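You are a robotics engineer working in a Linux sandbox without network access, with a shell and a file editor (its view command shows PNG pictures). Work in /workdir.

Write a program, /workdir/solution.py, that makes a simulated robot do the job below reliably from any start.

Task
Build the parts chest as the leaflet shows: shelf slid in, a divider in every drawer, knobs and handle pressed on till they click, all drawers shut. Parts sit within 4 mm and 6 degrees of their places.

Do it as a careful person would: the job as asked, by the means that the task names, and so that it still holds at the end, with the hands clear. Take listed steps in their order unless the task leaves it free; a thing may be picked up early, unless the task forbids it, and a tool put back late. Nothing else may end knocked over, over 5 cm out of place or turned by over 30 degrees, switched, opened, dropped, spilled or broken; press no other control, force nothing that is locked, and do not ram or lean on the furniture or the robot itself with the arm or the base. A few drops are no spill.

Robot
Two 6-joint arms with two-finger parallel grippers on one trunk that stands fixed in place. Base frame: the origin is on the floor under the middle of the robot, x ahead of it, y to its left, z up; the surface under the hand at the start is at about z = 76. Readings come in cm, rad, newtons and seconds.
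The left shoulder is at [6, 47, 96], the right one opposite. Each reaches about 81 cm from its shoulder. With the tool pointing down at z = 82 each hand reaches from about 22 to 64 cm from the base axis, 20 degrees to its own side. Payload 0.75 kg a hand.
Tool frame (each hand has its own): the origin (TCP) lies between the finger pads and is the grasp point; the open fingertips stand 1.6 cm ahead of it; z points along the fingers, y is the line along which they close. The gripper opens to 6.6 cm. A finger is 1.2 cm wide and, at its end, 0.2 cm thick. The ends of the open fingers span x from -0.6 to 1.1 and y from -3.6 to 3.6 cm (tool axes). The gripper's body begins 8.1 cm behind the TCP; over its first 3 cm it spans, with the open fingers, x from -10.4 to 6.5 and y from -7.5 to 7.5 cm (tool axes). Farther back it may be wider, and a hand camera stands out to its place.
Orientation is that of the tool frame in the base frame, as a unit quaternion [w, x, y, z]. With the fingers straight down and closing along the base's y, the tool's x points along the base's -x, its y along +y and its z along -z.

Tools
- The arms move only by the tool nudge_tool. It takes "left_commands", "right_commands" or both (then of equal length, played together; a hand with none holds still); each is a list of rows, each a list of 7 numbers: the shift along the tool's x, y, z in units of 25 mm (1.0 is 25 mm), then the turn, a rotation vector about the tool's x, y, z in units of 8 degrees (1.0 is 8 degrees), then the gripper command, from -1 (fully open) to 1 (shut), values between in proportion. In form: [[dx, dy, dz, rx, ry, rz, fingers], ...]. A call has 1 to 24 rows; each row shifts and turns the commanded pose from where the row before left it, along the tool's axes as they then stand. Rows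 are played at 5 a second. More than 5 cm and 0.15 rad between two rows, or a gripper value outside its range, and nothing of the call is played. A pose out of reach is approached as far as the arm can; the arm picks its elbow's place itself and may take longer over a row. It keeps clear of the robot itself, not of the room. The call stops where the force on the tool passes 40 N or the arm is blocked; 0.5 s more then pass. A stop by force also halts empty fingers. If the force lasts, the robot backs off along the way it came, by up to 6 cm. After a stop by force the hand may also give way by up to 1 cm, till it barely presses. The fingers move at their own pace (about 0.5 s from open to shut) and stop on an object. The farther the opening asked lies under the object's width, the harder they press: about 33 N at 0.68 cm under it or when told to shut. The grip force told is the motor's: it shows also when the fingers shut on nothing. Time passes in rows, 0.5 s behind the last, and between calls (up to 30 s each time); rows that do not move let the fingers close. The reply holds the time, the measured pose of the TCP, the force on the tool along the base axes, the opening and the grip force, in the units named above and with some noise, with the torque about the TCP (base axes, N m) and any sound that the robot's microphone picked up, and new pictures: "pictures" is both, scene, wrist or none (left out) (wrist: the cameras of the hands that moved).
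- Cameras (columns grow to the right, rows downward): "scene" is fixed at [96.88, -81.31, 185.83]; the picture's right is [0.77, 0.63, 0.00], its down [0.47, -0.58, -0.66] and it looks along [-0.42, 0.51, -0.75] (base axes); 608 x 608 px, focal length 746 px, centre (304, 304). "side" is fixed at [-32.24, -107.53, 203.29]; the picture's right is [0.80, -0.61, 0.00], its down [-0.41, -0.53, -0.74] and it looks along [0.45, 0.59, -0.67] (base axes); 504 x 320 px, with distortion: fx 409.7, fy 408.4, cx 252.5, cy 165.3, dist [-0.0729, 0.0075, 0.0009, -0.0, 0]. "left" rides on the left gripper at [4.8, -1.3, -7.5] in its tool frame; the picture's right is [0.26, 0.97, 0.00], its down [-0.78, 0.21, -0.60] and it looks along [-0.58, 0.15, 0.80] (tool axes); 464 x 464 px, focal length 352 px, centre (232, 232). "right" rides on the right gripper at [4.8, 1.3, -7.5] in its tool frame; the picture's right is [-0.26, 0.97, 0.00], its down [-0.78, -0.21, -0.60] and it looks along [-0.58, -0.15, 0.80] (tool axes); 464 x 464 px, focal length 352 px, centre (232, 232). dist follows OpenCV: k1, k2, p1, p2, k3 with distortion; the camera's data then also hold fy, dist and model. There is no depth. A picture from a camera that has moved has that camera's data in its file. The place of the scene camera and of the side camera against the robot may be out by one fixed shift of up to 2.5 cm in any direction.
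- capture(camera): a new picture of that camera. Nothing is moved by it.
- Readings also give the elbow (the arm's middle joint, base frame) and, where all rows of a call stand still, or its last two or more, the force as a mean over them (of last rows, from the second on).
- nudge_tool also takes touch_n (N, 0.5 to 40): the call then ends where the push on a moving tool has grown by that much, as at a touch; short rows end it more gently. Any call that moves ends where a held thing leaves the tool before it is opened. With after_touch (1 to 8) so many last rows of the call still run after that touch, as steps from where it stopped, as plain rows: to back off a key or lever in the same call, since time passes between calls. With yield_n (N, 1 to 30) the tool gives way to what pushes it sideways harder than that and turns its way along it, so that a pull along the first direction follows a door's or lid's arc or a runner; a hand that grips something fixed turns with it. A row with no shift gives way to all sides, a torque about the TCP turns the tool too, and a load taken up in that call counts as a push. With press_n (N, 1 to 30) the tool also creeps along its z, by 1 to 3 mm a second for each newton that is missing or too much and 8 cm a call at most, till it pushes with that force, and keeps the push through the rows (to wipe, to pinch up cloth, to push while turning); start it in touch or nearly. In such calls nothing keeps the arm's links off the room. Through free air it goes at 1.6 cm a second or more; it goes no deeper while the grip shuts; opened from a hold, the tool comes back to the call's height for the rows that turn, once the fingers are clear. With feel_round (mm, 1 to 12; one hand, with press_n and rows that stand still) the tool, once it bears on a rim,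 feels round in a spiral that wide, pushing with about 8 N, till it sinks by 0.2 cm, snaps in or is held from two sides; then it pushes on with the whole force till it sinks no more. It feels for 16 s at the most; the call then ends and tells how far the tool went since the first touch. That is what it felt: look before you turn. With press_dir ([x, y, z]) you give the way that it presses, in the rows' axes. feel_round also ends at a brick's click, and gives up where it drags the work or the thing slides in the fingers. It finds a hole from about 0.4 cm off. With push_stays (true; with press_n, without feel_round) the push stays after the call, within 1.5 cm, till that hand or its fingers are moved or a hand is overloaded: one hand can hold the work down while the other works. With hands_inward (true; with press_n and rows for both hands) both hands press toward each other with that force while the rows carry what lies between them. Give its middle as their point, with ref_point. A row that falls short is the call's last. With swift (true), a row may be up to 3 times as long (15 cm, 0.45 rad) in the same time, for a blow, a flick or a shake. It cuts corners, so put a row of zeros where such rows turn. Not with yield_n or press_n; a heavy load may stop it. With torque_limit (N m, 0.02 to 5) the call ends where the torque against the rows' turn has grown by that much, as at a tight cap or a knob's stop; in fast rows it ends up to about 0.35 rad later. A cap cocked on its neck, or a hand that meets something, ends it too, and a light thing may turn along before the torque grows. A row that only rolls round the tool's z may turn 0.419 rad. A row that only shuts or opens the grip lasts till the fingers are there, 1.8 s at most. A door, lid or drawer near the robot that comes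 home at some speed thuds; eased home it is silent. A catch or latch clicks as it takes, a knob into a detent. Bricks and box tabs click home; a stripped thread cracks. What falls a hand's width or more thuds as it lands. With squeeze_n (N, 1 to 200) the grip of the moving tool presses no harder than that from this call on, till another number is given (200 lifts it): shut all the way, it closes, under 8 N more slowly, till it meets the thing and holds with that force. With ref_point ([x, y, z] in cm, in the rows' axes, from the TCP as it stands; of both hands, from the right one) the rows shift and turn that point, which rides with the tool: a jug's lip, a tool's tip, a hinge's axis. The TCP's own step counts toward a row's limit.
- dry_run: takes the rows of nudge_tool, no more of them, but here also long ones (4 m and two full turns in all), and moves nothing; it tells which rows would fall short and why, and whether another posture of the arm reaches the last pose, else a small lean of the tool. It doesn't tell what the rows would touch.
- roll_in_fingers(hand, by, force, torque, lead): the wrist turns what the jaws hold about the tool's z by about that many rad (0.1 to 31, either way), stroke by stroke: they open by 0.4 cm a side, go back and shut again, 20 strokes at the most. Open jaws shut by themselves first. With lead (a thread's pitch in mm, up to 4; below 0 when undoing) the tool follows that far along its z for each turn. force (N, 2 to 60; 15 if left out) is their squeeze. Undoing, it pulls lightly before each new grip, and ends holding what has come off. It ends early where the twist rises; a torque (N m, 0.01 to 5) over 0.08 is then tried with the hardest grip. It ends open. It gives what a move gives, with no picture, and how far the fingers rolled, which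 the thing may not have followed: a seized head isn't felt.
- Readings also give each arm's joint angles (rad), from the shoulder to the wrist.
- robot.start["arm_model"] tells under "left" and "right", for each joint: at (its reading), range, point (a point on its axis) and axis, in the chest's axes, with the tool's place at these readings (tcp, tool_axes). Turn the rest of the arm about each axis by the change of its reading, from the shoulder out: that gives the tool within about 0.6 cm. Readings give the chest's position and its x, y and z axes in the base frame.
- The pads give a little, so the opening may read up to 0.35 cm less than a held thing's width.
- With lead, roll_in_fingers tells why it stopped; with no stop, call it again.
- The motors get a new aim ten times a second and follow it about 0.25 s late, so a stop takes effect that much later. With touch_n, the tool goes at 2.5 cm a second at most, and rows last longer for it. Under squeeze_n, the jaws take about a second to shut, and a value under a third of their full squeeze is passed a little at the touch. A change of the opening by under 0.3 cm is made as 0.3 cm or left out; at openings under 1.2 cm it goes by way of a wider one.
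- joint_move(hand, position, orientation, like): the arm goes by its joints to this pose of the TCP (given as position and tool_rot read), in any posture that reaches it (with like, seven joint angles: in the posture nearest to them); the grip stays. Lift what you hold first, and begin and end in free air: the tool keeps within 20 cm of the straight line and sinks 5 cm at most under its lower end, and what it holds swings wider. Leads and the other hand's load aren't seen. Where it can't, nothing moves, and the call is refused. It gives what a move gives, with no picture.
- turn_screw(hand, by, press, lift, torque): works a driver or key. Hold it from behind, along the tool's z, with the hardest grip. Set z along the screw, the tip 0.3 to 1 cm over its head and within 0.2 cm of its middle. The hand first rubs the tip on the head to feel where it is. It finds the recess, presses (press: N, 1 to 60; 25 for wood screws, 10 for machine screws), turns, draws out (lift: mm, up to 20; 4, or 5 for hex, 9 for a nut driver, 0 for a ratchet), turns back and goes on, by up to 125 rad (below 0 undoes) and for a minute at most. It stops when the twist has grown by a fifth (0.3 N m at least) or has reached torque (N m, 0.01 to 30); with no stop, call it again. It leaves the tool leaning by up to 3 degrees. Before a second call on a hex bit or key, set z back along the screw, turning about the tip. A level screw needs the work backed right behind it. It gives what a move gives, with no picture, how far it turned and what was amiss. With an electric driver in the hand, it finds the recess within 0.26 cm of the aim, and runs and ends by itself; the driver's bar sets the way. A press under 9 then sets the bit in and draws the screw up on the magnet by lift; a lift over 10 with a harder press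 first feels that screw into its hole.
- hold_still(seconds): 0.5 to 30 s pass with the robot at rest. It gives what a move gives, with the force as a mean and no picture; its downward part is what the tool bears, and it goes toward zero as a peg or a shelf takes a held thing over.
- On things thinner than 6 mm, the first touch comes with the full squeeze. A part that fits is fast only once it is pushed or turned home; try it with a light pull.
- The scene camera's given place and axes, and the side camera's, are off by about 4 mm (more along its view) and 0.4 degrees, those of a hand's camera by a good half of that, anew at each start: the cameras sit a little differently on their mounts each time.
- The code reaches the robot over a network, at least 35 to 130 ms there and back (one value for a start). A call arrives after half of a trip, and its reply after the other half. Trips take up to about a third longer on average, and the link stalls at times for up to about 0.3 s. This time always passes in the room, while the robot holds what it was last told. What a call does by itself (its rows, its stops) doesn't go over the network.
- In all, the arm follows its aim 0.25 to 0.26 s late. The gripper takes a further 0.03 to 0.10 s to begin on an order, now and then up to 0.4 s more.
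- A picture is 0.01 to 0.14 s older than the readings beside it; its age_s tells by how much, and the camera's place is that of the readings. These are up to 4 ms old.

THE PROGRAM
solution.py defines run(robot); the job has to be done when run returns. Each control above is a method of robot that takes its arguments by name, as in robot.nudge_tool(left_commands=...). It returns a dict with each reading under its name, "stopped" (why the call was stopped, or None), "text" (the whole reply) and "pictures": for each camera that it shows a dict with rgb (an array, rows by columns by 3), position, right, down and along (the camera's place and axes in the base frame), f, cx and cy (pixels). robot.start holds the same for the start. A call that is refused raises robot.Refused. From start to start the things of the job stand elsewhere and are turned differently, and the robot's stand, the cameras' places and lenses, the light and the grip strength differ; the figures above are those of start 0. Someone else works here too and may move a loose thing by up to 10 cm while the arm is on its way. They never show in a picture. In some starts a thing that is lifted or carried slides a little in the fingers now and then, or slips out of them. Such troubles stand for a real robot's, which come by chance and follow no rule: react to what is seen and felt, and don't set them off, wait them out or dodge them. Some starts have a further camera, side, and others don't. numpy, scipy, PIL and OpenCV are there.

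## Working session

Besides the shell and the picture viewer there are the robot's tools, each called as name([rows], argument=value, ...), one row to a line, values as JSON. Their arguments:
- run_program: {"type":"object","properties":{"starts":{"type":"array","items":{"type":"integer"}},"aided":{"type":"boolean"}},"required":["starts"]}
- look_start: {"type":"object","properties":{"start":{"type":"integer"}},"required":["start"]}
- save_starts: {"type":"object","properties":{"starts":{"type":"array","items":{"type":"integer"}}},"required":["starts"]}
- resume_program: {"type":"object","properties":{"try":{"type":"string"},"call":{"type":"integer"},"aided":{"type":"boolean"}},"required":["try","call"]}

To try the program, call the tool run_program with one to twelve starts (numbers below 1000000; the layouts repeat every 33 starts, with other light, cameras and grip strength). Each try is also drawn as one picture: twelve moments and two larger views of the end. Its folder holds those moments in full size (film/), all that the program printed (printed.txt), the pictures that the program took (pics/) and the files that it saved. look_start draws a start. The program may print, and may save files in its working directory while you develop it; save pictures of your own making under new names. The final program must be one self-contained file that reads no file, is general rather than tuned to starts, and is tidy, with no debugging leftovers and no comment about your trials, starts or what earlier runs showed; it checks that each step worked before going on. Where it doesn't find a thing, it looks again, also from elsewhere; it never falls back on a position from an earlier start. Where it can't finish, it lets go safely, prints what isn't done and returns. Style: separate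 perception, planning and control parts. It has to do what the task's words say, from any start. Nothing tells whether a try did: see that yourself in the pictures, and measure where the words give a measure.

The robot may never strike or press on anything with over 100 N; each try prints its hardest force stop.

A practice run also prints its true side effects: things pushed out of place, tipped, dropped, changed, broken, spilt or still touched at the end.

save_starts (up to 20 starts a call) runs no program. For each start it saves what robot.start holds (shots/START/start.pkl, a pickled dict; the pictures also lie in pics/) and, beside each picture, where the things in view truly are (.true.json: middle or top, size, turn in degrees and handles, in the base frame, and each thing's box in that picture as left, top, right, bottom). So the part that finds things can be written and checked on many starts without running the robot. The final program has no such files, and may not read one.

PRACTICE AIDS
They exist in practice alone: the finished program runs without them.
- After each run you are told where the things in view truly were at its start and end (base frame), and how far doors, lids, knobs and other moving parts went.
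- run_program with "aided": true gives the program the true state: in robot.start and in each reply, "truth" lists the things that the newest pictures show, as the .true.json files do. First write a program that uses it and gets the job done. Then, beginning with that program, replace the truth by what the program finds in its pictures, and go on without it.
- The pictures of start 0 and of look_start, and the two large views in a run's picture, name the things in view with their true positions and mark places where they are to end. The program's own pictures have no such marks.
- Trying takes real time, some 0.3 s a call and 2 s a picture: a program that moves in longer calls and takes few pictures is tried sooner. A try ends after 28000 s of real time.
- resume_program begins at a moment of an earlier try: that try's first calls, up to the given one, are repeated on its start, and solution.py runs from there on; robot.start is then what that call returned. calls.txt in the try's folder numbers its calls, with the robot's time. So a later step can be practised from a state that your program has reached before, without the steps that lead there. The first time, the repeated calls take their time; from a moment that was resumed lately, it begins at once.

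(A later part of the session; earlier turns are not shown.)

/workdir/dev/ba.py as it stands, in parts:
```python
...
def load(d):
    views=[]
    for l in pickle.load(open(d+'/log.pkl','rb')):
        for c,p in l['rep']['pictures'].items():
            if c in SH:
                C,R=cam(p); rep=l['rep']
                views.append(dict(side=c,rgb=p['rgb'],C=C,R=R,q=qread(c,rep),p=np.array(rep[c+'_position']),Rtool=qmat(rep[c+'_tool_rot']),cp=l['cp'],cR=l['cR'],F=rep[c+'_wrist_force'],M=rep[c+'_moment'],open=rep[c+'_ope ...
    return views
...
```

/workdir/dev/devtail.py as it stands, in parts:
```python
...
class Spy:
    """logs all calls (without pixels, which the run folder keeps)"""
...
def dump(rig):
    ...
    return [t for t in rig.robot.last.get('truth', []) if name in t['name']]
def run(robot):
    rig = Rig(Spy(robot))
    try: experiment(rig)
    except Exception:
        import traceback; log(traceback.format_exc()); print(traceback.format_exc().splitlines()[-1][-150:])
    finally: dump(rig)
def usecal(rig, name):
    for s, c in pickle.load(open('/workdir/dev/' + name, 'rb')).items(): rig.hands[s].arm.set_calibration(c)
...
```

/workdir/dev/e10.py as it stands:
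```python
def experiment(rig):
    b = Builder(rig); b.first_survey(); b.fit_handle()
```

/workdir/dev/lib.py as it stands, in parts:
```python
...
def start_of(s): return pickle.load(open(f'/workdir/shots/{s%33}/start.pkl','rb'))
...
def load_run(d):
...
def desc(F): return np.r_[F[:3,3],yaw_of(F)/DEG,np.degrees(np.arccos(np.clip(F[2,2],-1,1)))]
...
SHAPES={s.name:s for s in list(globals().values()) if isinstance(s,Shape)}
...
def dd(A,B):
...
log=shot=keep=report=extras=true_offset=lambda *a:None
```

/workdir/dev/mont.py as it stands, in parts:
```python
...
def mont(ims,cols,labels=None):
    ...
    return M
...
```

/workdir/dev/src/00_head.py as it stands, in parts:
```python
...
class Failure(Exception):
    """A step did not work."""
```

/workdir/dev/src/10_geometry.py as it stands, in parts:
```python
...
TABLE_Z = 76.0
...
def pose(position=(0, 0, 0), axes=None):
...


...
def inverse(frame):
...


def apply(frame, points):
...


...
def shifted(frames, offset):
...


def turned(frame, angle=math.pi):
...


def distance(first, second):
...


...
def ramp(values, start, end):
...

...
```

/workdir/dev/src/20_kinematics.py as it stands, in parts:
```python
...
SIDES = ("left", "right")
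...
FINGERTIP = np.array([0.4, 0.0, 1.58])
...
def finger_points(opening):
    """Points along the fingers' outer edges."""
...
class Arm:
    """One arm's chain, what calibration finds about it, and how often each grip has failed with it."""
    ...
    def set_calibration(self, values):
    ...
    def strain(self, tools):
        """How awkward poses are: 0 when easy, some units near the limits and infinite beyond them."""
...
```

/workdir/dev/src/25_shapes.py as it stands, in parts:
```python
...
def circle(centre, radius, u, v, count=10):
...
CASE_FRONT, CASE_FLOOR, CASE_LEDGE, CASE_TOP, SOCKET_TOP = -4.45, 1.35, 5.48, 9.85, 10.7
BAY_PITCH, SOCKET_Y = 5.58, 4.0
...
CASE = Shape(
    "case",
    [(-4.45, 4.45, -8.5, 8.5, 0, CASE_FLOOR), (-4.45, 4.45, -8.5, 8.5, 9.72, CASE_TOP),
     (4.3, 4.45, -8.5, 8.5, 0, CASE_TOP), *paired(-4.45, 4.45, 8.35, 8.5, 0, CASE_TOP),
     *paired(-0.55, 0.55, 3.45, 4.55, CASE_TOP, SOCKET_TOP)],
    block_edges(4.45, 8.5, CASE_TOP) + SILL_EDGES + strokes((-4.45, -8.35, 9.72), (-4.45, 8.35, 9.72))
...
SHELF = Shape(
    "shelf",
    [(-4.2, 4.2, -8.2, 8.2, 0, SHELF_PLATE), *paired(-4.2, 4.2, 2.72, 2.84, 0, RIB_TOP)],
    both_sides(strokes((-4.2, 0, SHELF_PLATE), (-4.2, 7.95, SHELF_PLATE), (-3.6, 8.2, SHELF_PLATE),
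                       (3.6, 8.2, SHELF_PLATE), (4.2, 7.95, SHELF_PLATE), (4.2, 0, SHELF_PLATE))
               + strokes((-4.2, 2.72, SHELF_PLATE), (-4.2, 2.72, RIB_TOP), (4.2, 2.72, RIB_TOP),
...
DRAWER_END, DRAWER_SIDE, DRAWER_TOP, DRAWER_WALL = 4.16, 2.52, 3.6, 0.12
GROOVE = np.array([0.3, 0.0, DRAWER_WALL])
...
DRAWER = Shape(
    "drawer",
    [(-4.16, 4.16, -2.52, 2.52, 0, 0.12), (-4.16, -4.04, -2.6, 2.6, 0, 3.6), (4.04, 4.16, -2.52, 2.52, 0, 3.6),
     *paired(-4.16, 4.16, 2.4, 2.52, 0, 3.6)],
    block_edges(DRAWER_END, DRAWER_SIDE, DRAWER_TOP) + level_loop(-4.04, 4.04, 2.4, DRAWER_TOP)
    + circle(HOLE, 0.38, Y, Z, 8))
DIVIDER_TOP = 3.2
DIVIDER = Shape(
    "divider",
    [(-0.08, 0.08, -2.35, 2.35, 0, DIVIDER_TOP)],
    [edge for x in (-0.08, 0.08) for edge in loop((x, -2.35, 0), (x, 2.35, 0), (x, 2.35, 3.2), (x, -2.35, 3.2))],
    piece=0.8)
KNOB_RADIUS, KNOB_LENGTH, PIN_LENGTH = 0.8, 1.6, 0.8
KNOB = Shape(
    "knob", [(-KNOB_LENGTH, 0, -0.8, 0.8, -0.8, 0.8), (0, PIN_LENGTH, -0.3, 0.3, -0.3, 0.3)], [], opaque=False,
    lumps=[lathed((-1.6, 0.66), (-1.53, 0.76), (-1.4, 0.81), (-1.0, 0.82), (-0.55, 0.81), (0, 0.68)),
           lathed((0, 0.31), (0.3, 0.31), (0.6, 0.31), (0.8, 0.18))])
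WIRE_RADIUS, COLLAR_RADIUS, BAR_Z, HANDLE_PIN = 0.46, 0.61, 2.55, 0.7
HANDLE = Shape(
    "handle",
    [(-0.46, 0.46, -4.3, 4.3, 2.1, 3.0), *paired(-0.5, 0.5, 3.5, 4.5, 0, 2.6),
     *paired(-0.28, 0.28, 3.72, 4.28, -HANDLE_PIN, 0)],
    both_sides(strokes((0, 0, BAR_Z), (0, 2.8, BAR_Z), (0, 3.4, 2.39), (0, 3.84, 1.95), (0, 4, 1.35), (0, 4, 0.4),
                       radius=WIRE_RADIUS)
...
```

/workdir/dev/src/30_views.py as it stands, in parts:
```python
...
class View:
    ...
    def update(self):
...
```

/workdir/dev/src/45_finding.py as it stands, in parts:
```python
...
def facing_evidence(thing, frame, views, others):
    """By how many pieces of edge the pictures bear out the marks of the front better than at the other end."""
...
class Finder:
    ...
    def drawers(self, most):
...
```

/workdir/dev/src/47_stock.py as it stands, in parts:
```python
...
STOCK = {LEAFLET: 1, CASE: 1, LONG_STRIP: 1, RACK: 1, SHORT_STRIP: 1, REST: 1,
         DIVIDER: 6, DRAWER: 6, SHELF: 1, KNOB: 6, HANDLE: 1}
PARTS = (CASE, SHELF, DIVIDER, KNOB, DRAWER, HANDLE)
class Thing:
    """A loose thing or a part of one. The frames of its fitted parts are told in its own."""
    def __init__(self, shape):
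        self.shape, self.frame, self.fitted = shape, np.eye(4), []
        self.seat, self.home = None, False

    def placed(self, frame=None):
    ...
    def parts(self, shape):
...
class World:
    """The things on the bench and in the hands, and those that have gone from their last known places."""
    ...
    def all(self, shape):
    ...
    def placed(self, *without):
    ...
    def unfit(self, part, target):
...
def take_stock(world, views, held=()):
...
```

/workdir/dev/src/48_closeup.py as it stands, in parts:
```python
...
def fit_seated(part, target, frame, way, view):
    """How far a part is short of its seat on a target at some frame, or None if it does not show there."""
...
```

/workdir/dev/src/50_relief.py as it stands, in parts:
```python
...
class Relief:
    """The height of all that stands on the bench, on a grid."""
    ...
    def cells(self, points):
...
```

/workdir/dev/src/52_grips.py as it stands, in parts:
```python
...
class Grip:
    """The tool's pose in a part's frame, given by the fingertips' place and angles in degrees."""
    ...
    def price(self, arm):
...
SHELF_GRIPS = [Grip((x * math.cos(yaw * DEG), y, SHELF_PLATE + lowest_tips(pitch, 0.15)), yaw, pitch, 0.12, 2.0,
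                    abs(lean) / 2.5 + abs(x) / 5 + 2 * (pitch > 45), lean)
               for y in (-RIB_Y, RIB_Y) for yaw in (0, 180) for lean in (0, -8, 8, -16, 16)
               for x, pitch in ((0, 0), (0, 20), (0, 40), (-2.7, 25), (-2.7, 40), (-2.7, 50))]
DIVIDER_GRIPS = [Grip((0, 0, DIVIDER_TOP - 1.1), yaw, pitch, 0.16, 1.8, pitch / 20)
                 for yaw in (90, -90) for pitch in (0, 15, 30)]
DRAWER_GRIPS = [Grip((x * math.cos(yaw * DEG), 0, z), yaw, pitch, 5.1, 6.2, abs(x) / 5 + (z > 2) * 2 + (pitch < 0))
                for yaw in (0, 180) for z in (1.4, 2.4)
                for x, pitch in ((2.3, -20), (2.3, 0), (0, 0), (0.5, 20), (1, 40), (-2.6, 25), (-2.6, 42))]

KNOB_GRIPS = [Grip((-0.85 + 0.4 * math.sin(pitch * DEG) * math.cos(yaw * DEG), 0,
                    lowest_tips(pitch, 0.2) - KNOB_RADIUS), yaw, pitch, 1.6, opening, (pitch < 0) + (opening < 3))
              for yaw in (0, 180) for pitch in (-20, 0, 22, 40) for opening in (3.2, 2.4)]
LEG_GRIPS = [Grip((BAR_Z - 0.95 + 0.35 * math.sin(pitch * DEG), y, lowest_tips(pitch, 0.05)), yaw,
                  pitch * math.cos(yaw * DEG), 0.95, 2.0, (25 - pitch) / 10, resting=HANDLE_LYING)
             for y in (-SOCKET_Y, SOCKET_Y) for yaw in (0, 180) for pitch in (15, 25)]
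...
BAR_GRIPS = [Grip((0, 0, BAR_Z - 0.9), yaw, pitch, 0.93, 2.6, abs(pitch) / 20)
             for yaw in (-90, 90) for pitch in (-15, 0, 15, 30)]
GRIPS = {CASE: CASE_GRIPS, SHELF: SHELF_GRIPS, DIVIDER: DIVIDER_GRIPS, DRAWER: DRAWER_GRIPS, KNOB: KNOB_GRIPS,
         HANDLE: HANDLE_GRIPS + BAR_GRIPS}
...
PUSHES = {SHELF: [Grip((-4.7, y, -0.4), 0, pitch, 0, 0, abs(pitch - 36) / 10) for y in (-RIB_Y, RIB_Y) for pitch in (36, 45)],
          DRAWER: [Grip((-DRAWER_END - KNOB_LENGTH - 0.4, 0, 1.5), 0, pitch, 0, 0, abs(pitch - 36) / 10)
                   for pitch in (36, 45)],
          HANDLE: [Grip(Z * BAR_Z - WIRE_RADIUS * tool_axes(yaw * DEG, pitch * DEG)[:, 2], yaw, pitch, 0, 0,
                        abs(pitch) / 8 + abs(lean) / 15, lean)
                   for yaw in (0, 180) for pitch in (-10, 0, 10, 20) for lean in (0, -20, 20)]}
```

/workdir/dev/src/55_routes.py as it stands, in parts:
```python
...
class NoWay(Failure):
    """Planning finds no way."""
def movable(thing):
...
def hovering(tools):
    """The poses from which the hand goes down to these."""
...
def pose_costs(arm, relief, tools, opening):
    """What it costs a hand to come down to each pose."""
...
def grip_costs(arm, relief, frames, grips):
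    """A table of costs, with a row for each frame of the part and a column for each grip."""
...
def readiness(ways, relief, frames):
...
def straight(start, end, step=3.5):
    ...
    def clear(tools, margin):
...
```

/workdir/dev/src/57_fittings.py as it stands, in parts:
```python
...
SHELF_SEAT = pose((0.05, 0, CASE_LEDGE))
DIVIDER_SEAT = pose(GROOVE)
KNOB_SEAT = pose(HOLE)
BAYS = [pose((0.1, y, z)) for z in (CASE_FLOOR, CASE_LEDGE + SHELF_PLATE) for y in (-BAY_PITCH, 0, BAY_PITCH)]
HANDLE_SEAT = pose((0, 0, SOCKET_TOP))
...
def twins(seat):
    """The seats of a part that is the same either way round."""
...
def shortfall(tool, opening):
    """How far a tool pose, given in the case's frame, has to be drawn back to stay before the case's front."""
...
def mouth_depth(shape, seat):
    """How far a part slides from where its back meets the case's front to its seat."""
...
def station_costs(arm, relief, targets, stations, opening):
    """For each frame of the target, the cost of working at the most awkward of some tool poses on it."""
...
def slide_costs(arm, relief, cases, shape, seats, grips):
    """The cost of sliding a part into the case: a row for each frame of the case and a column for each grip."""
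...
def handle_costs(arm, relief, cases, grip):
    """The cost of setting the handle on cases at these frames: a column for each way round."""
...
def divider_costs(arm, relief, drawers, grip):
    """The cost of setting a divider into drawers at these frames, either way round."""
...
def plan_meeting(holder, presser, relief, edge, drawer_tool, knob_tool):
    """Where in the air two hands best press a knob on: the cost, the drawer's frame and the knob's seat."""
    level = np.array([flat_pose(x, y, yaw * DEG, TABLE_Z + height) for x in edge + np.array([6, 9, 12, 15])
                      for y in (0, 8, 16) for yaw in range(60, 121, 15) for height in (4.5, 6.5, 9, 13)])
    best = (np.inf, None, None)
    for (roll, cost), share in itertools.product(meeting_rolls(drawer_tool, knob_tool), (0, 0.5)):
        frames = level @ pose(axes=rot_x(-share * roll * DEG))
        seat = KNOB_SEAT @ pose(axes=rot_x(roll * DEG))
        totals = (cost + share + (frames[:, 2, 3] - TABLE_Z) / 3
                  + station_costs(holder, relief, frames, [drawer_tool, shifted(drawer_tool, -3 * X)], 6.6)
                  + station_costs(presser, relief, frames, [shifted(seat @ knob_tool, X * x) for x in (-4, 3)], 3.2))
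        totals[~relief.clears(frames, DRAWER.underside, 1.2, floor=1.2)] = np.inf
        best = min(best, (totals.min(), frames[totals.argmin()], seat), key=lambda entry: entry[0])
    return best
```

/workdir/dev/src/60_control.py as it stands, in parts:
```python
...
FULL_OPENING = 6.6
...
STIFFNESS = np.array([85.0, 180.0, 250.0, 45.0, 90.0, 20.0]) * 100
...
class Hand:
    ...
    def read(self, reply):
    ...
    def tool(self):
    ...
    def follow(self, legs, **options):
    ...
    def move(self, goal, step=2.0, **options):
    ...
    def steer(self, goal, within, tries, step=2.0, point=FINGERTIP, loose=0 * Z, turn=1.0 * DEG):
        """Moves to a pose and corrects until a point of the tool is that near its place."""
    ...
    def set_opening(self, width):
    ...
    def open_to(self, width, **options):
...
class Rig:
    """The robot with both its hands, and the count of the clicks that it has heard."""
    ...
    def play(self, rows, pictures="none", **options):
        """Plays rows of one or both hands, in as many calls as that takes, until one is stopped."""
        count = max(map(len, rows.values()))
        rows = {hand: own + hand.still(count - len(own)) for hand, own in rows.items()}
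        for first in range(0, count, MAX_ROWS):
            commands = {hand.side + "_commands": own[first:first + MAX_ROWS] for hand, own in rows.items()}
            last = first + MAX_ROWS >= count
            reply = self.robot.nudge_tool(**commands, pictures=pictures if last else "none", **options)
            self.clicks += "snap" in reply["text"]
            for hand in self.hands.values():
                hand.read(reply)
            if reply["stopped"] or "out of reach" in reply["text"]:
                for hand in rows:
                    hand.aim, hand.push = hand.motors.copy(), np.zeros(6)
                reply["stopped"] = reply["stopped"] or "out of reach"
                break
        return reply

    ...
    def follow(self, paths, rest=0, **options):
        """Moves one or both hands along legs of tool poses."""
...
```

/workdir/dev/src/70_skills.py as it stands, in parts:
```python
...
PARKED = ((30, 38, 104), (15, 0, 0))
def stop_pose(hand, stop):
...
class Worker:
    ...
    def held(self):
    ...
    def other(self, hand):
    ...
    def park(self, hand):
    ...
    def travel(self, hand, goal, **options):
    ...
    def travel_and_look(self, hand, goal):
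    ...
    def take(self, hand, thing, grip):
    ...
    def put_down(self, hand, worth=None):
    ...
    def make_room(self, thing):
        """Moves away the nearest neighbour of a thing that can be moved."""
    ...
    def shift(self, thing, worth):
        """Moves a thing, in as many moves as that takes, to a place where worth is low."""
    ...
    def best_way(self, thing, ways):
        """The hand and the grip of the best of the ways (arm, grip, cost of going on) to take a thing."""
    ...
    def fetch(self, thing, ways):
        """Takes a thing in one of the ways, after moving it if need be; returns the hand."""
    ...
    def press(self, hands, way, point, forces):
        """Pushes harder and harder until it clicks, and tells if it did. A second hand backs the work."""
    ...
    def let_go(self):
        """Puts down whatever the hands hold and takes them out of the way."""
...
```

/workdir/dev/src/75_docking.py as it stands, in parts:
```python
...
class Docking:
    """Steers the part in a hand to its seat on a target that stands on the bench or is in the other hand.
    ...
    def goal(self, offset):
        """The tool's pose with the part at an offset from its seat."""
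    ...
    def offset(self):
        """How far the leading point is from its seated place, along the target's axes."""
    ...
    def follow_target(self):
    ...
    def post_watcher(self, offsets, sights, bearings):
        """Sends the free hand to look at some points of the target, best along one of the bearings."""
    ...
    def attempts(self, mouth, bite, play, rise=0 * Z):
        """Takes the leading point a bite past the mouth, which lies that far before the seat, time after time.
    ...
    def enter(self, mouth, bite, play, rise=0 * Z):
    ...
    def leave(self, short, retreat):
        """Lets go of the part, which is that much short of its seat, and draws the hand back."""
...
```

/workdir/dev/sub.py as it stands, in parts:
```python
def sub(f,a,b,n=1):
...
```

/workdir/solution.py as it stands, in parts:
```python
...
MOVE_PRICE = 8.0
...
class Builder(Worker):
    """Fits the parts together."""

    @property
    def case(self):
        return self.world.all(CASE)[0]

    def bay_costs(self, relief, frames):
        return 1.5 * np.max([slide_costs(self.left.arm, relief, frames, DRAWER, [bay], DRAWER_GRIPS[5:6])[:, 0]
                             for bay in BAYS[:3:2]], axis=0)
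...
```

```bash
cd /workdir/dev; cat > src/58_stations.py <<'E'
# ---------------------------------------------------------------------------
# Planning: where things have to stand for each step, and which hand takes them how
# ---------------------------------------------------------------------------

STORE_Y, DIVIDING_Y = 17.0, -13.0
WAYS_IN = {SHELF: X, DRAWER: X, DIVIDER: -Z, HANDLE: -Z}


def finite_ways(arm, grips, costs):
    return [(arm, grip, cost) for grip, cost in zip(grips, costs) if cost < np.inf]


def push_poses(part, push, short):
    """Tool poses on a part's target: to look at the part from, to start pushing at and to end at."""
    start, end = (shifted(part.seat @ push.pose, -WAYS_IN[part.shape] * back) for back in (short + 0.6, -0.3))
    return hovering(shifted(start, -WAYS_IN[part.shape] * 1.2)), start, end


def push_costs(ways, part, relief, targets):
    """The cost of pushing a part home: a row for each frame of its target and a column for each way (arm, push)."""
    return np.stack([station_costs(arm, relief, targets, push_poses(part, push, distance(part.frame, part.seat)), 1.0)
                     + push.price(arm) for arm, push in ways], 1)


class Stations:
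    """The costs of the places at which the steps may be done, and the ways (arm, grip, cost of going on) to do them.

    The right arm fits the shelf, the dividers and the knobs; the left one holds the drawers and slides them in.
    """

    def __init__(self, world, left, right):
        self.world, self.left, self.right = world, left, right

    def case_for_drawers(self, relief, frames):
        """Once filled the case stays, so the handle has to be set on there too, and must not lie close to it."""
        costs = 1.5 * np.max([slide_costs(self.left, relief, frames, DRAWER, [bay], DRAWER_GRIPS[5:6])[:, 0]
                              for bay in BAYS[:3:2]], axis=0)
        good = np.flatnonzero(costs < np.inf)
        arms, cases = (self.left, self.right), frames[good]
        costs[good] += 0.3 * np.min([handle_costs(arm, relief, cases, grip) for arm in arms for grip in LEG_GRIPS], (0, 2))
        costs[good] += 0.3 * np.min([arm.strain(cases @ shifted(HANDLE_SEAT @ push.pose, 4 * Z)) + push.cost
                                     for arm in arms for push in PUSHES[HANDLE]], axis=0)
        for handle in self.world.all(HANDLE):
            costs[good] += 6 * ramp(np.linalg.norm(cases[:, :2, 3] - handle.frame[:2, 3], axis=1), 19, 13)
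        return costs

    def case_for_shelf(self, relief, frames):
        costs = 1.5 * slide_costs(self.right, relief, frames, SHELF, [SHELF_SEAT], SHELF_GRIPS[3:5]).max(1)
        good = np.flatnonzero(costs < np.inf)
        costs[good] += np.minimum(self.case_for_drawers(relief, frames[good]), MOVE_PRICE)
        return costs

    def shelf_ways(self, relief, case):
        costs = slide_costs(self.right, relief, case.frame[None], SHELF, twins(SHELF_SEAT), SHELF_GRIPS)[0]
        return finite_ways(self.right, SHELF_GRIPS, costs)

    def dividing_costs(self, ways, relief, drawers):
        costs = np.stack([divider_costs(arm, relief, drawers, grip) + cost for arm, grip, cost in ways], 1)
        return np.where(drawers[:, 1:2, 3] > DIVIDING_Y, costs, np.inf)

    def stored(self, ways):
        return lambda relief, frames: readiness(ways, relief, frames) + 2 * MOVE_PRICE * (frames[:, 1, 3] < STORE_Y)

    @property
    def holding_ways(self):
        """A drawer that gets its knob is held at its back, best with the camera looking at its front."""
        return [(self.left, grip, 10.0 * (grip.yaw == 0)) for grip in DRAWER_GRIPS
                if grip.tips[0] > 2 and grip.tips[2] < 2 and grip.pitch in (-20, 42)]

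    @property
    def knob_ways(self):
        return [(self.right, grip, (grip.pitch - 22) / 6) for grip in KNOB_GRIPS if grip.yaw == 0 and grip.pitch >= 20]

    @property
    def sliding_ways(self):
        return [(self.left, grip, 0.0) for grip in DRAWER_GRIPS[5:7]]

    def bay_ways(self, relief, case, bay):
        costs = slide_costs(self.left, relief, case.frame[None], DRAWER, [bay], DRAWER_GRIPS)[0]
        return finite_ways(self.left, DRAWER_GRIPS, costs)

    def handle_ways(self, relief, case):
        grips = LEG_GRIPS + BAR_GRIPS
        return [way for arm in (self.left, self.right) for way in finite_ways(
            arm, grips, [handle_costs(arm, relief, case.frame[None], grip).min() for grip in grips])]

    def readiest(self, things, worth):
        """The thing that stands best for a step, or else the one that is easiest to move."""
        def rank(thing):
            relief, frames = Relief(self.world, thing), thing.frame[None]
            ease = min(grip_costs(arm, relief, frames, GRIPS[thing.shape]).min() for arm in (self.left, self.right))
            return min(worth(relief, frames)[0], 2 * MOVE_PRICE + ease + thing.frame[1, 3] / 20) + 3 * thing.setbacks
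        return min(things, key=rank)
E
cat > src/80_job.py <<'E'
# ---------------------------------------------------------------------------
# Control: the steps of the leaflet
# ---------------------------------------------------------------------------

HOME = 0.2
KNOB_FORCES, HANDLE_FORCES = (5, 10, 14, 18, 22), (6, 13, 20, 26, 31, 36)
PATIENCE, MOST_STEPS = 7, 120


class Builder(Worker):
    """Fits the parts together."""

    def __init__(self, rig):
        super().__init__(rig)
        self.stations = Stations(self.world, self.left.arm, self.right.arm)
        self.checked = False

    def loose(self, shape, without=None):
        """The things of a shape that are not fitted anywhere and have no part of some other shape."""
        things = [thing for thing in self.world.all(shape) if not thing.parts(without)]
        if not things:
            raise Failure(f"no {shape.name} is found")
        return things

    @property
    def case(self):
        return self.loose(CASE)[0]

    def choose(self, things, worth):
        """The thing to do a step with. It counts as having failed until the step is done."""
        thing = self.stations.readiest(things, worth)
        thing.setbacks += 1
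        return thing

    def gauge(self, part, target, view):
        """Measures how far a part is from being home; returns its target's frame as seen, or None."""
        frame = self.measure(target, view)
        short = fit_seated(part, target, frame, WAYS_IN[part.shape], view)
        if short is None:
            return None
        part.home = short < HOME and part.shape is not HANDLE
        part.frame = shifted(part.seat, -WAYS_IN[part.shape] * max(short, 0.0))
        return frame

    def push_home(self, part, target):
        """Pushes a part with the shut fingertips until it is seen, or for the handle heard, to be home."""
        ways, unseen = [(arm, push) for arm in self.free_arms for push in PUSHES[part.shape]], 0
        if movable(target) and push_costs(ways, part, self.relief(target), target.frame[None]).min() == np.inf:
            self.shift(target, lambda relief, frames: push_costs(ways, part, relief, frames).min(1))
        for aside in (0, 0, 2.3, -2.3, 0):
            costs = push_costs(ways, part, self.relief(target), target.frame[None])[0]
            if costs.min() == np.inf:
                raise NoWay(f"no way to push the {part.shape.name} home")
            arm, push = ways[costs.argmin()]
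            hand = self.rig.hands[arm.side]
            log("PUSH HOME", part.shape.name, hand.side, push.yaw, push.pitch, push.lean, costs.min())
            hand.set_opening(FULL_OPENING)
            lookout = target.frame @ push_poses(part, push, distance(part.frame, part.seat))[0]
            frame = self.gauge(part, target, self.travel_and_look(hand, lookout))
            if part.home:
                return
            if frame is None:
                arm.setbacks[push] += 1
                unseen += 1
                if unseen == 3:
                    self.world.unfit(part, target)
                    break
                continue
            frame = frame @ pose(Y * aside * (part.shape is HANDLE))
            lookout, start, end = (frame @ tool for tool in push_poses(part, push, distance(part.frame, part.seat)))
            hand.open_to(0)
            hand.steer(start, 0.12, 4)
            if part.shape is HANDLE:
                hand.move(shifted(start, -0.6 * Z), 0.5)
                part.home = self.press([hand], -Z, apply(hand.tool, FINGERTIP), HANDLE_FORCES)
            else:
                hand.move(end, 0.5)
                log("pushed", dd(end, hand.tool))
            part.frame = part.seat
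            hand.follow([straight(hand.tool, start, 2.0), straight(start, lookout, 2.0)])
            if part.home:
                return
        raise Failure(f"the {part.shape.name} does not go home")

    def slide_in(self, hand, seat, rise):
        """Sets the part in a hand into the case's front, as deep as the fingers can follow."""
        part, case = hand.held, self.case
        docking = Docking(self, hand, case, seat, X, X * part.shape.high[0])
        mouth = mouth_depth(part.shape, seat)
        self.travel(hand, docking.goal(rise * Z - X * (mouth + 1.6)))
        if part.shape is SHELF:
            side = self.other(hand).arm.sign
            sights = [(CASE_FRONT - back, side * 8.2, seat[2, 3] + z) for back in (0.1, 1.5) for z in (0.7, 2, 3.5)]
            docking.post_watcher([-X * mouth, -X * 2], sights, [(1, -0.5 * side, -0.5)])
        docking.enter(mouth, 0.9, 0.5, rise * Z)
        short = shortfall(seat @ inverse(hand.hold), hand.grip.opening)
        docking.move(rise / 2 * Z - X * short)
        docking.move(-X * short)
        docking.sight(0.25)
        log("SLID", docking.offset(), -short)
        if -docking.offset()[0] > mouth - part.shape.high[0] - 0.5:
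            raise Failure(f"the {part.shape.name} sticks in the case")
        docking.leave(-docking.offset()[0], case.frame[:3, :3] @ (-3.0, 0, 2.5))

    def fit_shelf(self):
        shelf, case = self.loose(SHELF)[0], self.case
        self.shift(case, self.stations.case_for_shelf)
        hand = self.fetch(shelf, self.stations.shelf_ways(self.relief(case, shelf), case))
        if hand.grip.yaw:
            hand.hold = turned(hand.hold)
        self.slide_in(hand, SHELF_SEAT, 0.4)

    def divider_ways(self, hand):
        """The divider that the hand holds or can best take, and the ways to take it."""
        if hand.held:
            return hand.held, [(hand.arm, hand.grip, 0.0)]
        divider = self.choose(self.loose(DIVIDER), lambda relief, frames: np.full(1, np.inf))
        costs = grip_costs(hand.arm, self.relief(divider), divider.frame[None], DIVIDER_GRIPS)[0]
        if costs.min() == np.inf:
            self.make_room(divider)
        return divider, finite_ways(hand.arm, DIVIDER_GRIPS, costs)

    def fit_divider(self):
        hand = self.right
        divider, ways = self.divider_ways(hand)
        if not ways:
            return

        def worth(relief, frames):
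            return self.stations.dividing_costs(ways, relief, frames).min(1)

        drawer = self.choose(self.loose(DRAWER, DIVIDER), worth)
        self.shift(drawer, worth)
        relief = self.relief(drawer, divider)
        if not hand.held:
            self.take(hand, divider, ways[self.stations.dividing_costs(ways, relief, drawer.frame[None]).argmin()][1])
        hand.hold = min(twins(hand.hold), key=lambda hold: pose_costs(
            hand.arm, relief, (drawer.frame @ DIVIDER_SEAT @ inverse(hold))[None], hand.grip.opening)[0])
        mouth = DRAWER_TOP - GROOVE[2]
        docking = Docking(self, hand, drawer, DIVIDER_SEAT, -Z, 0 * Z)
        self.travel(hand, docking.goal(Z * (mouth + 1.5)))
        sights = [(GROOVE[0] + x, y, DRAWER_TOP + 0.2) for x in (-0.5, 0.5) for y in (-2.4, 0, 2.4)]
        docking.post_watcher([Z * mouth, 0 * Z], sights, [(1, 0, -0.7), (-1, 0, -0.7)])
        evidence = [facing_evidence(drawer, docking.anchor if view.arm is hand.arm else drawer.frame, [view],
                                    self.blockers(view, drawer)) for view in docking.sight(0.3)]
        log("FACING", np.round(evidence, 1))
        if sum(evidence) < 0:
            drawer.frame, docking.anchor, hand.hold = turned(drawer.frame), turned(docking.anchor), turned(hand.hold)
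        docking.enter(mouth, 1.3, 0.25)
        docking.move(-Z * 0.05, 0.5)
        log("DOWN", docking.offset())
        docking.leave(HOME, hovering(hand.tool)[:3, 3] - hand.tool[:3, 3])
        self.gauge(divider, drawer, self.rig.views(hand.open_to(FULL_OPENING, pictures="wrist"))[0])
        if divider.home:
            self.shift(drawer, self.stations.stored(self.stations.holding_ways))

    def fit_knob(self):
        stations = self.stations
        drawer = self.choose(self.loose(DRAWER, KNOB), functools.partial(readiness, stations.holding_ways))
        self.shift(drawer, functools.partial(readiness, stations.holding_ways))
        knob = self.choose(self.loose(KNOB), functools.partial(readiness, stations.knob_ways))
        presser = self.fetch(knob, stations.knob_ways)
        holder, grip = self.best_way(drawer, stations.holding_ways)
        frame, seat = plan_meeting(holder.arm, presser.arm, self.relief(drawer), self.world.edge, grip.pose, presser.grip.pose)
        log("MEET", desc(frame), dd(KNOB_SEAT, seat))
        waiting = frame @ seat @ presser.grip.pose
        self.travel(presser, shifted(waiting, Y * (-18 - waiting[1, 3]) + Z))
        self.take(holder, drawer, grip)
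        self.measure_hold(holder, self.travel_and_look(holder, frame @ inverse(holder.hold)))
        docking = Docking(self, presser, drawer, seat, X, X * PIN_LENGTH)
        self.travel(presser, docking.goal(-X * 4))
        docking.sight(0.25)
        docking.steer(-X * (PIN_LENGTH + 1.5))
        for _ in docking.attempts(PIN_LENGTH, 0.6, 0.3):
            fingers = apply(inverse(presser.hold), finger_points(round(presser.opening, 1)))
            if fingers[np.abs(fingers[:, 2]) < 2.5, 0].max() > 0.03:
                raise Failure("the knob has slid too far back between the fingers")
            if docking.press(KNOB_FORCES):
                break
        docking.seat = KNOB_SEAT
        docking.leave(0, Z - 5 * drawer.frame[:3, 0])
        self.park(presser)
        self.put_down(holder, stations.stored(stations.sliding_ways))

    def fit_drawer(self):
        case = self.case
        if not case.parts(DRAWER):
            self.shift(case, self.stations.case_for_drawers)
        if not all(part.home for part in case.fitted):
            return
        bay = next(bay for bay in BAYS if all(part.seat is not bay for part in case.fitted))
        ways = self.stations.bay_ways(self.relief(case), case, bay)
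        if not ways:
            return self.make_room(case)
        drawer = self.choose(self.loose(DRAWER), functools.partial(readiness, ways))
        self.slide_in(self.fetch(drawer, ways), bay, 0.27)

    def fit_handle(self):
        handle, case = self.loose(HANDLE)[0], self.case
        relief = self.relief(handle)
        hand = self.fetch(handle, self.stations.handle_ways(relief, case))
        hand.hold = twins(hand.hold)[handle_costs(hand.arm, relief, case.frame[None], hand.grip).argmin()]
        docking = Docking(self, hand, case, HANDLE_SEAT, -Z, -Z * HANDLE_PIN)
        self.travel(hand, docking.goal(Z * 3))
        sights = [(x, y, SOCKET_TOP + 0.4) for x in (-0.6, 0.6) for y in (-SOCKET_Y, SOCKET_Y)]
        gripped = np.sign(inverse(hand.hold)[1, 3])
        docking.post_watcher([Z, 0 * Z], sights, [(x, gripped, -0.8) for x in (-0.8, 0.8)])
        docking.sight(0.3)
        docking.enter(HANDLE_PIN, 0.5, 0.3)
        clicked = docking.press(HANDLE_FORCES[:2])
        docking.leave(0 if clicked else HOME, Z - 4 * hand.tool[:3, 2])

    def check_drawers(self):
        """Has every drawer looked at once more."""
        for drawer in self.case.parts(DRAWER):
            drawer.home = False
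        self.checked = True

    def undone(self):
        """The steps that are left, each with its name, in the leaflet's order."""
        holders = self.world.things + self.world.lost
        holders += [part for thing in holders for part in thing.parts(DRAWER)]
        steps = []
        for shape, step in ((SHELF, self.fit_shelf), (DIVIDER, self.fit_divider), (KNOB, self.fit_knob),
                            (DRAWER, self.fit_drawer), (HANDLE, self.fit_handle)):
            fitted = [(part, target) for target in holders for part in target.parts(shape)]
            steps += [(f"pushing a {shape.name} home", functools.partial(self.push_home, part, target))
                      for part, target in fitted if not part.home]
            steps += [(f"fitting a {shape.name}", step)] * (STOCK[shape] - len(fitted))
        return steps + [("checking that the drawers are shut", self.check_drawers)] * (not self.checked)

    def build(self):
        """Does the steps one by one. After a failure it looks the bench over and goes on from what it finds."""
        failures, recovery = 0, self.survey
        for _ in range(MOST_STEPS):
            if not self.undone() or failures >= PATIENCE:
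                return
            try:
                if recovery:
                    recovery()
                name, step = self.undone()[0]
                log("=====", name)
                step()
                failures, recovery = 0, None
                self.forget_setbacks()
            except Failure as failure:
                log("FAILURE", failure, where())
                print(f"Trying again: {failure}")
                failures, recovery = failures + 1, self.regroup if self.world.edge else self.survey

    def forget_setbacks(self):
        for hand in self.hands:
            hand.arm.setbacks.clear()
        for thing in self.world.things:
            thing.setbacks = 0


def run(robot):
    builder = Builder(Rig(robot))
    builder.build()
    builder.let_go()
    left = collections.Counter(name for name, _ in builder.undone())
    print("Not done: " + ", ".join(f"{name} ({count})" for name, count in left.items()) if left else "The chest is built.")
E
python3 - <<'E'
from sub import sub
sub('src/47_stock.py',"        self.seat, self.home = None, False\n","        self.seat, self.home, self.setbacks = None, False, 0\n")
f='src/57_fittings.py'
sub(f,"best press a knob on: the cost, the drawer's frame","best press a knob on: the drawer's frame")
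sub(f,"    return best\n",'''    if best[0] == np.inf:
        raise NoWay("no room for the hands to meet")
    return best[1:]
''')
sub(f,"for x in edge + np.array([6, 9, 12, 15])","for x in edge + np.array([4, 7, 10, 13])")
sub(f,"(frames[:, 2, 3] - TABLE_Z) / 3\n","(frames[:, 2, 3] - TABLE_Z) / 3 + 3 * ramp(frames[:, 0, 3], edge + 9, edge + 4)\n")
f='src/52_grips.py'
sub(f,"KNOB_GRIPS = [Grip((-0.85 +","KNOB_GRIPS = [Grip((-0.95 +")
sub(f,"          HANDLE: [Grip(Z * BAR_Z","          DIVIDER: [Grip(Z * DIVIDER_TOP, yaw, pitch, 0, 0, pitch / 10) for yaw in (0, 180) for pitch in (0, 15)],\n          HANDLE: [Grip(Z * BAR_Z")
sub('src/60_control.py','''            reply = self.robot.nudge_tool(**commands, pictures=pictures if last else "none", **options)
''','''            try:
                reply = self.robot.nudge_tool(**commands, pictures=pictures if last else "none", **options)
            except self.robot.Refused as refusal:
                reply = dict(self.robot.hold_still(seconds=0.5), stopped=f"refused: {refusal}")
''')
s=open('devtail.py').read()
a=s.index('def run(robot):'); b=s.index('def usecal')
s=s[:a]+'''def where():
    import traceback,sys
    return '>'.join(f.name for f in traceback.extract_tb(sys.exc_info()[2])[1:])
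def run(robot):
    rig = Rig(Spy(robot))
    try: experiment(rig)
    except Exception:
        import traceback; log(traceback.format_exc()); print(traceback.format_exc().splitlines()[-1][-150:])
    finally: dump(rig)
'''+s[b:]
open('devtail.py','w').write(s)
E
cat >> lib.py <<'E'
def where():
    import traceback
    return '>'.join(f.name for f in traceback.extract_tb(sys.exc_info()[2])[1:])
E
cat > t_plan.py <<'E'
from lib import *
import lib
def world_of(d,redo=False):
    f=d+'/world.pkl'
    if redo or not os.path.exists(f):
        D,arms,V=load_run(d); w=World(); take_stock(w,V['tour'][:24])
        pickle.dump(([(s.name,T) for s,T in w.placed()],w.edge,w.clutter,{k:a.calibration for k,a in arms.items()},w.blind),open(f,'wb'))
    T,e,c,cal,b=pickle.load(open(f,'rb'))
    arms={k:Arm(k,start_of(int(d.split('start')[-1]))) for k in SIDES}
    for k in arms: arms[k].set_calibration(cal[k])
    w=World(); w.edge,w.clutter=e,c
    for n,F in T: w.things.append(Thing(SHAPES[n])); w.things[-1].frame=F
    if any(map(w.lacking,PARTS)): w.blind=b
    return w,arms
def rimg(w,k=.62):
    R=Relief(w)
    im=cv2.applyColorMap(np.clip(np.sqrt(R.heights)*60,0,255).astype(np.uint8),cv2.COLORMAP_JET); im[:,:int((w.edge-26)/.2)]=0
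    for sh,F in w.placed():
        if sh in (DRAWER,CASE): cv2.circle(im,tuple(int(c) for c in R.cells(apply(F,(-4.3,0,0)))),3,(255,255,255),-1)
    return cv2.resize(np.ascontiguousarray(im.transpose(1,0,2)[::-1,::-1][20:-30,60:-50]),None,fx=k,fy=k,interpolation=cv2.INTER_AREA)
def dirs(ns):
    have={int(d.split('start')[-1])%33:d for d in sorted(glob.glob('/workdir/runs/0*_start*'),reverse=True) if os.path.exists(d+'/world.pkl')}
    return [have[n] for n in ns if n in have]
E
cat > sim.py <<'E'
"""ideal kinematic run of the job's planning on cached worlds: sim.py RANGE [picname]"""
from t_plan import *
import traceback
LOG=[]
G=lib.__dict__
G.update(log=lambda *a:LOG.append(' '.join(map(str,a))),print=lambda *a:None)
class FakeRobot:
    def __init__(s,n): s.start=start_of(n)
class FakeRig(Rig):
    calls=0
    def play(s,rows,pictures='none',**o):
        s.calls+=1
        for h in rows:
            h.motors=h.aim-h.push-h.lead; h.opening=max((1-h.fingers)/2*6.6,h.grip.width if h.grip and h.fingers>.9 else 0)
            if h.push.any() and abs(h.push*STIFFNESS).max()>600: s.clicks+=1
        return dict(stopped=None,pictures={},text='')
    def views(s,r): return [None]
    def look(s,*h): return [None]
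class Fake(Builder):
    def survey(s):
        for h in s.free_hands: h.move(stop_pose(h,PARKED)); h.refuge=None
        if len(s.world.blind) and s.world.all(CASE)[0].parts(SHELF):
            k=Thing(KNOB); k.frame=pose((*s.world.blind.mean(0),76.8)); s.world.things.append(k); s.world.blind=np.zeros((0,2))
    def measure(s,t,v): return t.frame
    def measure_hold(s,hand,view): hand.held.frame=hand.tool@hand.hold
    def blockers(s,*a): return []
def sight(s,spread):
    s.follow_target(); s.part.frame=s.hand.tool@s.hand.hold; return []
Docking.sight=sight
G['fit_seated']=lambda part,*a:distance(part.frame,part.seat)-.01
def run(d):
    LOG.clear(); n=int(d.split('start')[-1]); w,arms=world_of(d)
    rig=FakeRig(FakeRobot(n))
    for k,h in rig.hands.items(): h.arm.set_calibration(arms[k].calibration)
    b=Fake(rig); b.world=b.stations.world=w; t=time.process_time()
    try: b.build(); res=f'left {len(b.undone())}' if b.undone() else 'ok'
    except Exception as e: res=f'{type(e).__name__} {e} @'+where(); LOG.append(traceback.format_exc())
    takes=[l.split()[1] for l in LOG if l.startswith('TAKE')]
    F=collections.Counter(l[8:] for l in LOG if l.startswith('FAILURE'))
    sys.stdout.write(f"{n} {' '.join(k[:3]+str(takes.count(k)) for k in dict.fromkeys(takes))} {time.process_time()-t:.0f}s {rig.calls} {res} room{sum(l.startswith('MAKE') for l in LOG)} {dict(F) or ''}\n"); sys.stdout.flush()
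    open(f'/workdir/v/sim{n}.txt','w').write('\n'.join(LOG)); pickle.dump([(s.name,F) for s,F in w.placed()],open(f'/workdir/v/simw{n}.pkl','wb'))
    return w
if __name__=='__main__':
    ns=list(eval('np.r_['+sys.argv[1]+']')); ws=[run(d) for d in dirs(ns)]
    cv2.imwrite(f'../v/{sys.argv[2] if len(sys.argv)>2 else "a"}.png',mont([rimg(w) for w in ws],4,ns))
E
rm fake.py; (timeout 550 python3 sim.py 0:2 > /tmp/s0 2>&1 & timeout 550 python3 sim.py 2:4 b > /tmp/s1 2>&1; wait; cat /tmp/s0 /tmp/s1)
```

```text
0 cas3 she1 dra32 div6 kno7 21s 697 left 2 room8 {'no way to bring the drawer where it is needed fit_divider>shift>make_room': 2, 'no way to bring the handle where it is needed fit_handle>fetch>shift>make_room': 7}
1 she1 dra24 div6 kno9 cas1 han1 14s 599 ok room0 
2 she1 dra17 div6 cas2 kno8 12s 468 left 9 room1 {'no way to bring the knob where it is needed fit_knob>fetch>shift>make_room': 7}
3 cas3 she1 dra17 div6 kno7 13s 471 left 9 room1 {'no way to bring the knob where it is needed fit_knob>fetch>shift>make_room': 8}
```

```bash
cd /workdir/dev; cat > simall.sh <<'E'
#!/bin/bash
# simall.sh RANGE1 RANGE2
timeout 570 python3 sim.py ${1:-0:16} a > /tmp/s0 2>&1 &
timeout 570 python3 sim.py ${2:-16:33} b > /tmp/s1 2>&1; wait
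cat /tmp/s0 /tmp/s1 | sed "s/no way to bring the/NB/g;s/ where it is needed//g;s/>make_room//g;s/'//g" | cut -c1-210
E
chmod +x simall.sh; ./simall.sh
```

```text
0 cas3 she1 dra32 div6 kno7 21s 697 left 2 room8 {NB drawer fit_divider>shift: 2, NB handle fit_handle>fetch>shift: 7}
1 she1 dra24 div6 kno9 cas1 han1 14s 599 ok room0 
2 she1 dra17 div6 cas2 kno8 12s 468 left 9 room1 {NB knob fit_knob>fetch>shift: 7}
3 cas3 she1 dra17 div6 kno7 13s 471 left 9 room1 {NB knob fit_knob>fetch>shift: 8}
4 cas2 she1 dra25 div6 kno9 16s 616 left 2 room0 {no clear path for the left hand fit_divider>shift>carry>take>close_on>travel_and_look>travel>go>plan_path: 1, NB handle fit_handle>fetch>shift: 7}
5 she1 dra17 div6 kno8 cas1 12s 456 left 9 room1 {NB knob fit_knob>fetch>shift: 7}
6 cas1 she1 div5 dra9 7s 227 left 15 room0 {NB drawer fit_divider>shift: 7}
7 she1 dra24 div6 kno10 cas3 17s 642 left 2 room1 {no clear path for the left hand fit_knob>put_down>put>travel_and_look>travel>go>plan_path: 1, no clear path for the left hand push_home>travel_and_look>travel>
8 cas2 she1 dra24 div6 kno11 han1 14s 627 ok room0 
9 she1 div6 dra24 cas2 kno11 han1 14s 629 ok room1 
10 cas3 she1 dra24 div6 kno10 han2 15s 638 ok room1 
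11 she1 dra17 div6 kno8 cas1 12s 462 left 9 room1 {NB knob fit_knob>fetch>shift: 8}
12 she1 han1 dra18 div6 kno7 14s 450 left 9 room1 {no clear path for the left hand fit_divider>shift>carry>take>close_on>travel_and_look>travel>go>plan_path: 1, NB knob fit_knob>fetch>shift: 7}
13 cas2 she1 dra17 div6 kno6 12s 447 left 9 room1 {NB knob fit_knob>fetch>shift: 7}
14 she1 dra39 div6 kno7 cas2 han2 19s 745 ok room0 {no clear path for the left hand fit_drawer>fetch>take>close_on>travel_and_look>travel>go>plan_path: 2}
15  3s 26 left 21 room0 {NB shelf fit_shelf>fetch>shift: 7}
16 cas2 4s 48 left 21 room1 {NB shelf fit_shelf>fetch>shift: 7}
17 cas2 she1 dra24 div6 kno8 han1 14s 602 ok room0 {no knob is found fit_knob>loose: 1}
18 cas1 she1 dra12 div5 7s 234 left 15 room0 {no clear path for the left hand fit_divider>shift>carry>take>close_on>travel_and_look>travel>go>plan_path: 1, no clear path for the left hand fit_divider>shift>carr
19 cas4 she1 dra34 div6 kno8 han1 20s 734 ok room3 
20 cas3 she1 dra18 div6 kno7 12s 478 left 9 room1 {no clear path for the left hand fit_divider>shift>carry>take>close_on>travel_and_look>travel>go>plan_path: 1, NB knob fit_knob>fetch>shift: 8}
21 cas2 she1 dra19 div6 kno4 12s 429 left 11 room2 {NB knob fit_knob>fetch>shift: 7}
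22 cas5 she1 dra25 div6 kno7 16s 645 left 2 room3 {NB drawer fit_divider>shift: 1, NB handle fit_handle>fetch>shift: 7}
23 cas4 she1 dra19 div6 kno7 han2 14s 526 left 8 room5 {NB case fit_drawer>shift: 7}
24 cas2 she1 div5 dra9 7s 244 left 15 room1 {NB drawer fit_divider>shift: 8}
25 cas2 she1 kno9 dra24 div6 han1 15s 610 ok room1 
26 she1 div6 dra24 kno10 cas1 han2 13s 618 ok room0 
27 she1 dra24 div6 kno9 cas1 han1 15s 600 ok room0 
28 she1 dra26 han3 div6 kno8 cas1 16s 625 ok room3 {no clear path for the left hand fit_handle>fetch>take>close_on>travel_and_look>travel>go>plan_path: 1}
29 cas2 she1 dra20 div6 kno3 han1 19s 454 left 12 room8 {NB drawer fit_divider>shift: 5, NB knob fit_knob>fetch>shift: 7}
30 cas3 she1 dra17 div6 kno6 14s 463 left 9 room2 {NB knob fit_knob>fetch>shift: 8}
31 cas5 she1 dra14 div5 16s 343 left 15 room7 {NB drawer fit_divider>shift: 11}
32 cas1 she1 dra24 div6 kno12 14s 507 left 9 room0 {no clear path for the left hand fit_knob>take>close_on>travel_and_look>travel>go>plan_path: 7}
```

```bash
cd /workdir/dev; cat > simv.py <<'E'
from t_plan import *
ns=list(eval('np.r_['+sys.argv[1]+']')); ims=[]
for n,d in zip(ns,dirs(ns)):
    w,_=world_of(d)
    if len(sys.argv)<4:
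        w.things=[]
        for s,F in pickle.load(open(f'../v/simw{n}.pkl','rb')): w.things.append(Thing(SHAPES[s])); w.things[-1].frame=F
    ims.append(rimg(w,.75))
cv2.imwrite('../v/a.png',mont(ims,int(sys.argv[2]),ns))
E
python3 simv.py 2,3,5,11,12,13,20,21,29,30,6,18,24,31,15,16,0,4,22,23,32 3; grep "TAKE kno\|PUT kno" ../v/sim3.txt | cut -c1-110
```

```text
TAKE knob right [-0.8   0.   -0.41] 0 22 0.0 [ 45.75 -42.6   76.8  -95.57   0.  ]
TAKE knob right [-0.8   0.   -0.41] 0 22 0.0 [ 39.73 -13.86  76.8   49.88   0.  ]
TAKE knob right [-0.69  0.   -0.28] 0 40 0.0 [ 63.4  -10.47  76.8   22.25   0.  ]
TAKE knob right [-1.21  0.   -0.28] 180 40 0.0 [ 53.49 -40.21  76.8  102.75   0.  ]
PUT knob [ 46.25 -40.    76.8  120.     0.  ]
TAKE knob right [-0.8   0.   -0.41] 0 22 0.0 [ 46.25 -40.    76.8  120.     0.  ]
TAKE knob left [-1.21  0.   -0.28] 180 40 0.0 [  49.18    7.04   76.8  -151.78    0.  ]
PUT knob [40.25 -4.   76.8  90.    0.  ]
TAKE knob right [-0.8   0.   -0.41] 0 22 0.0 [40.25 -4.   76.8  90.    0.  ]
```

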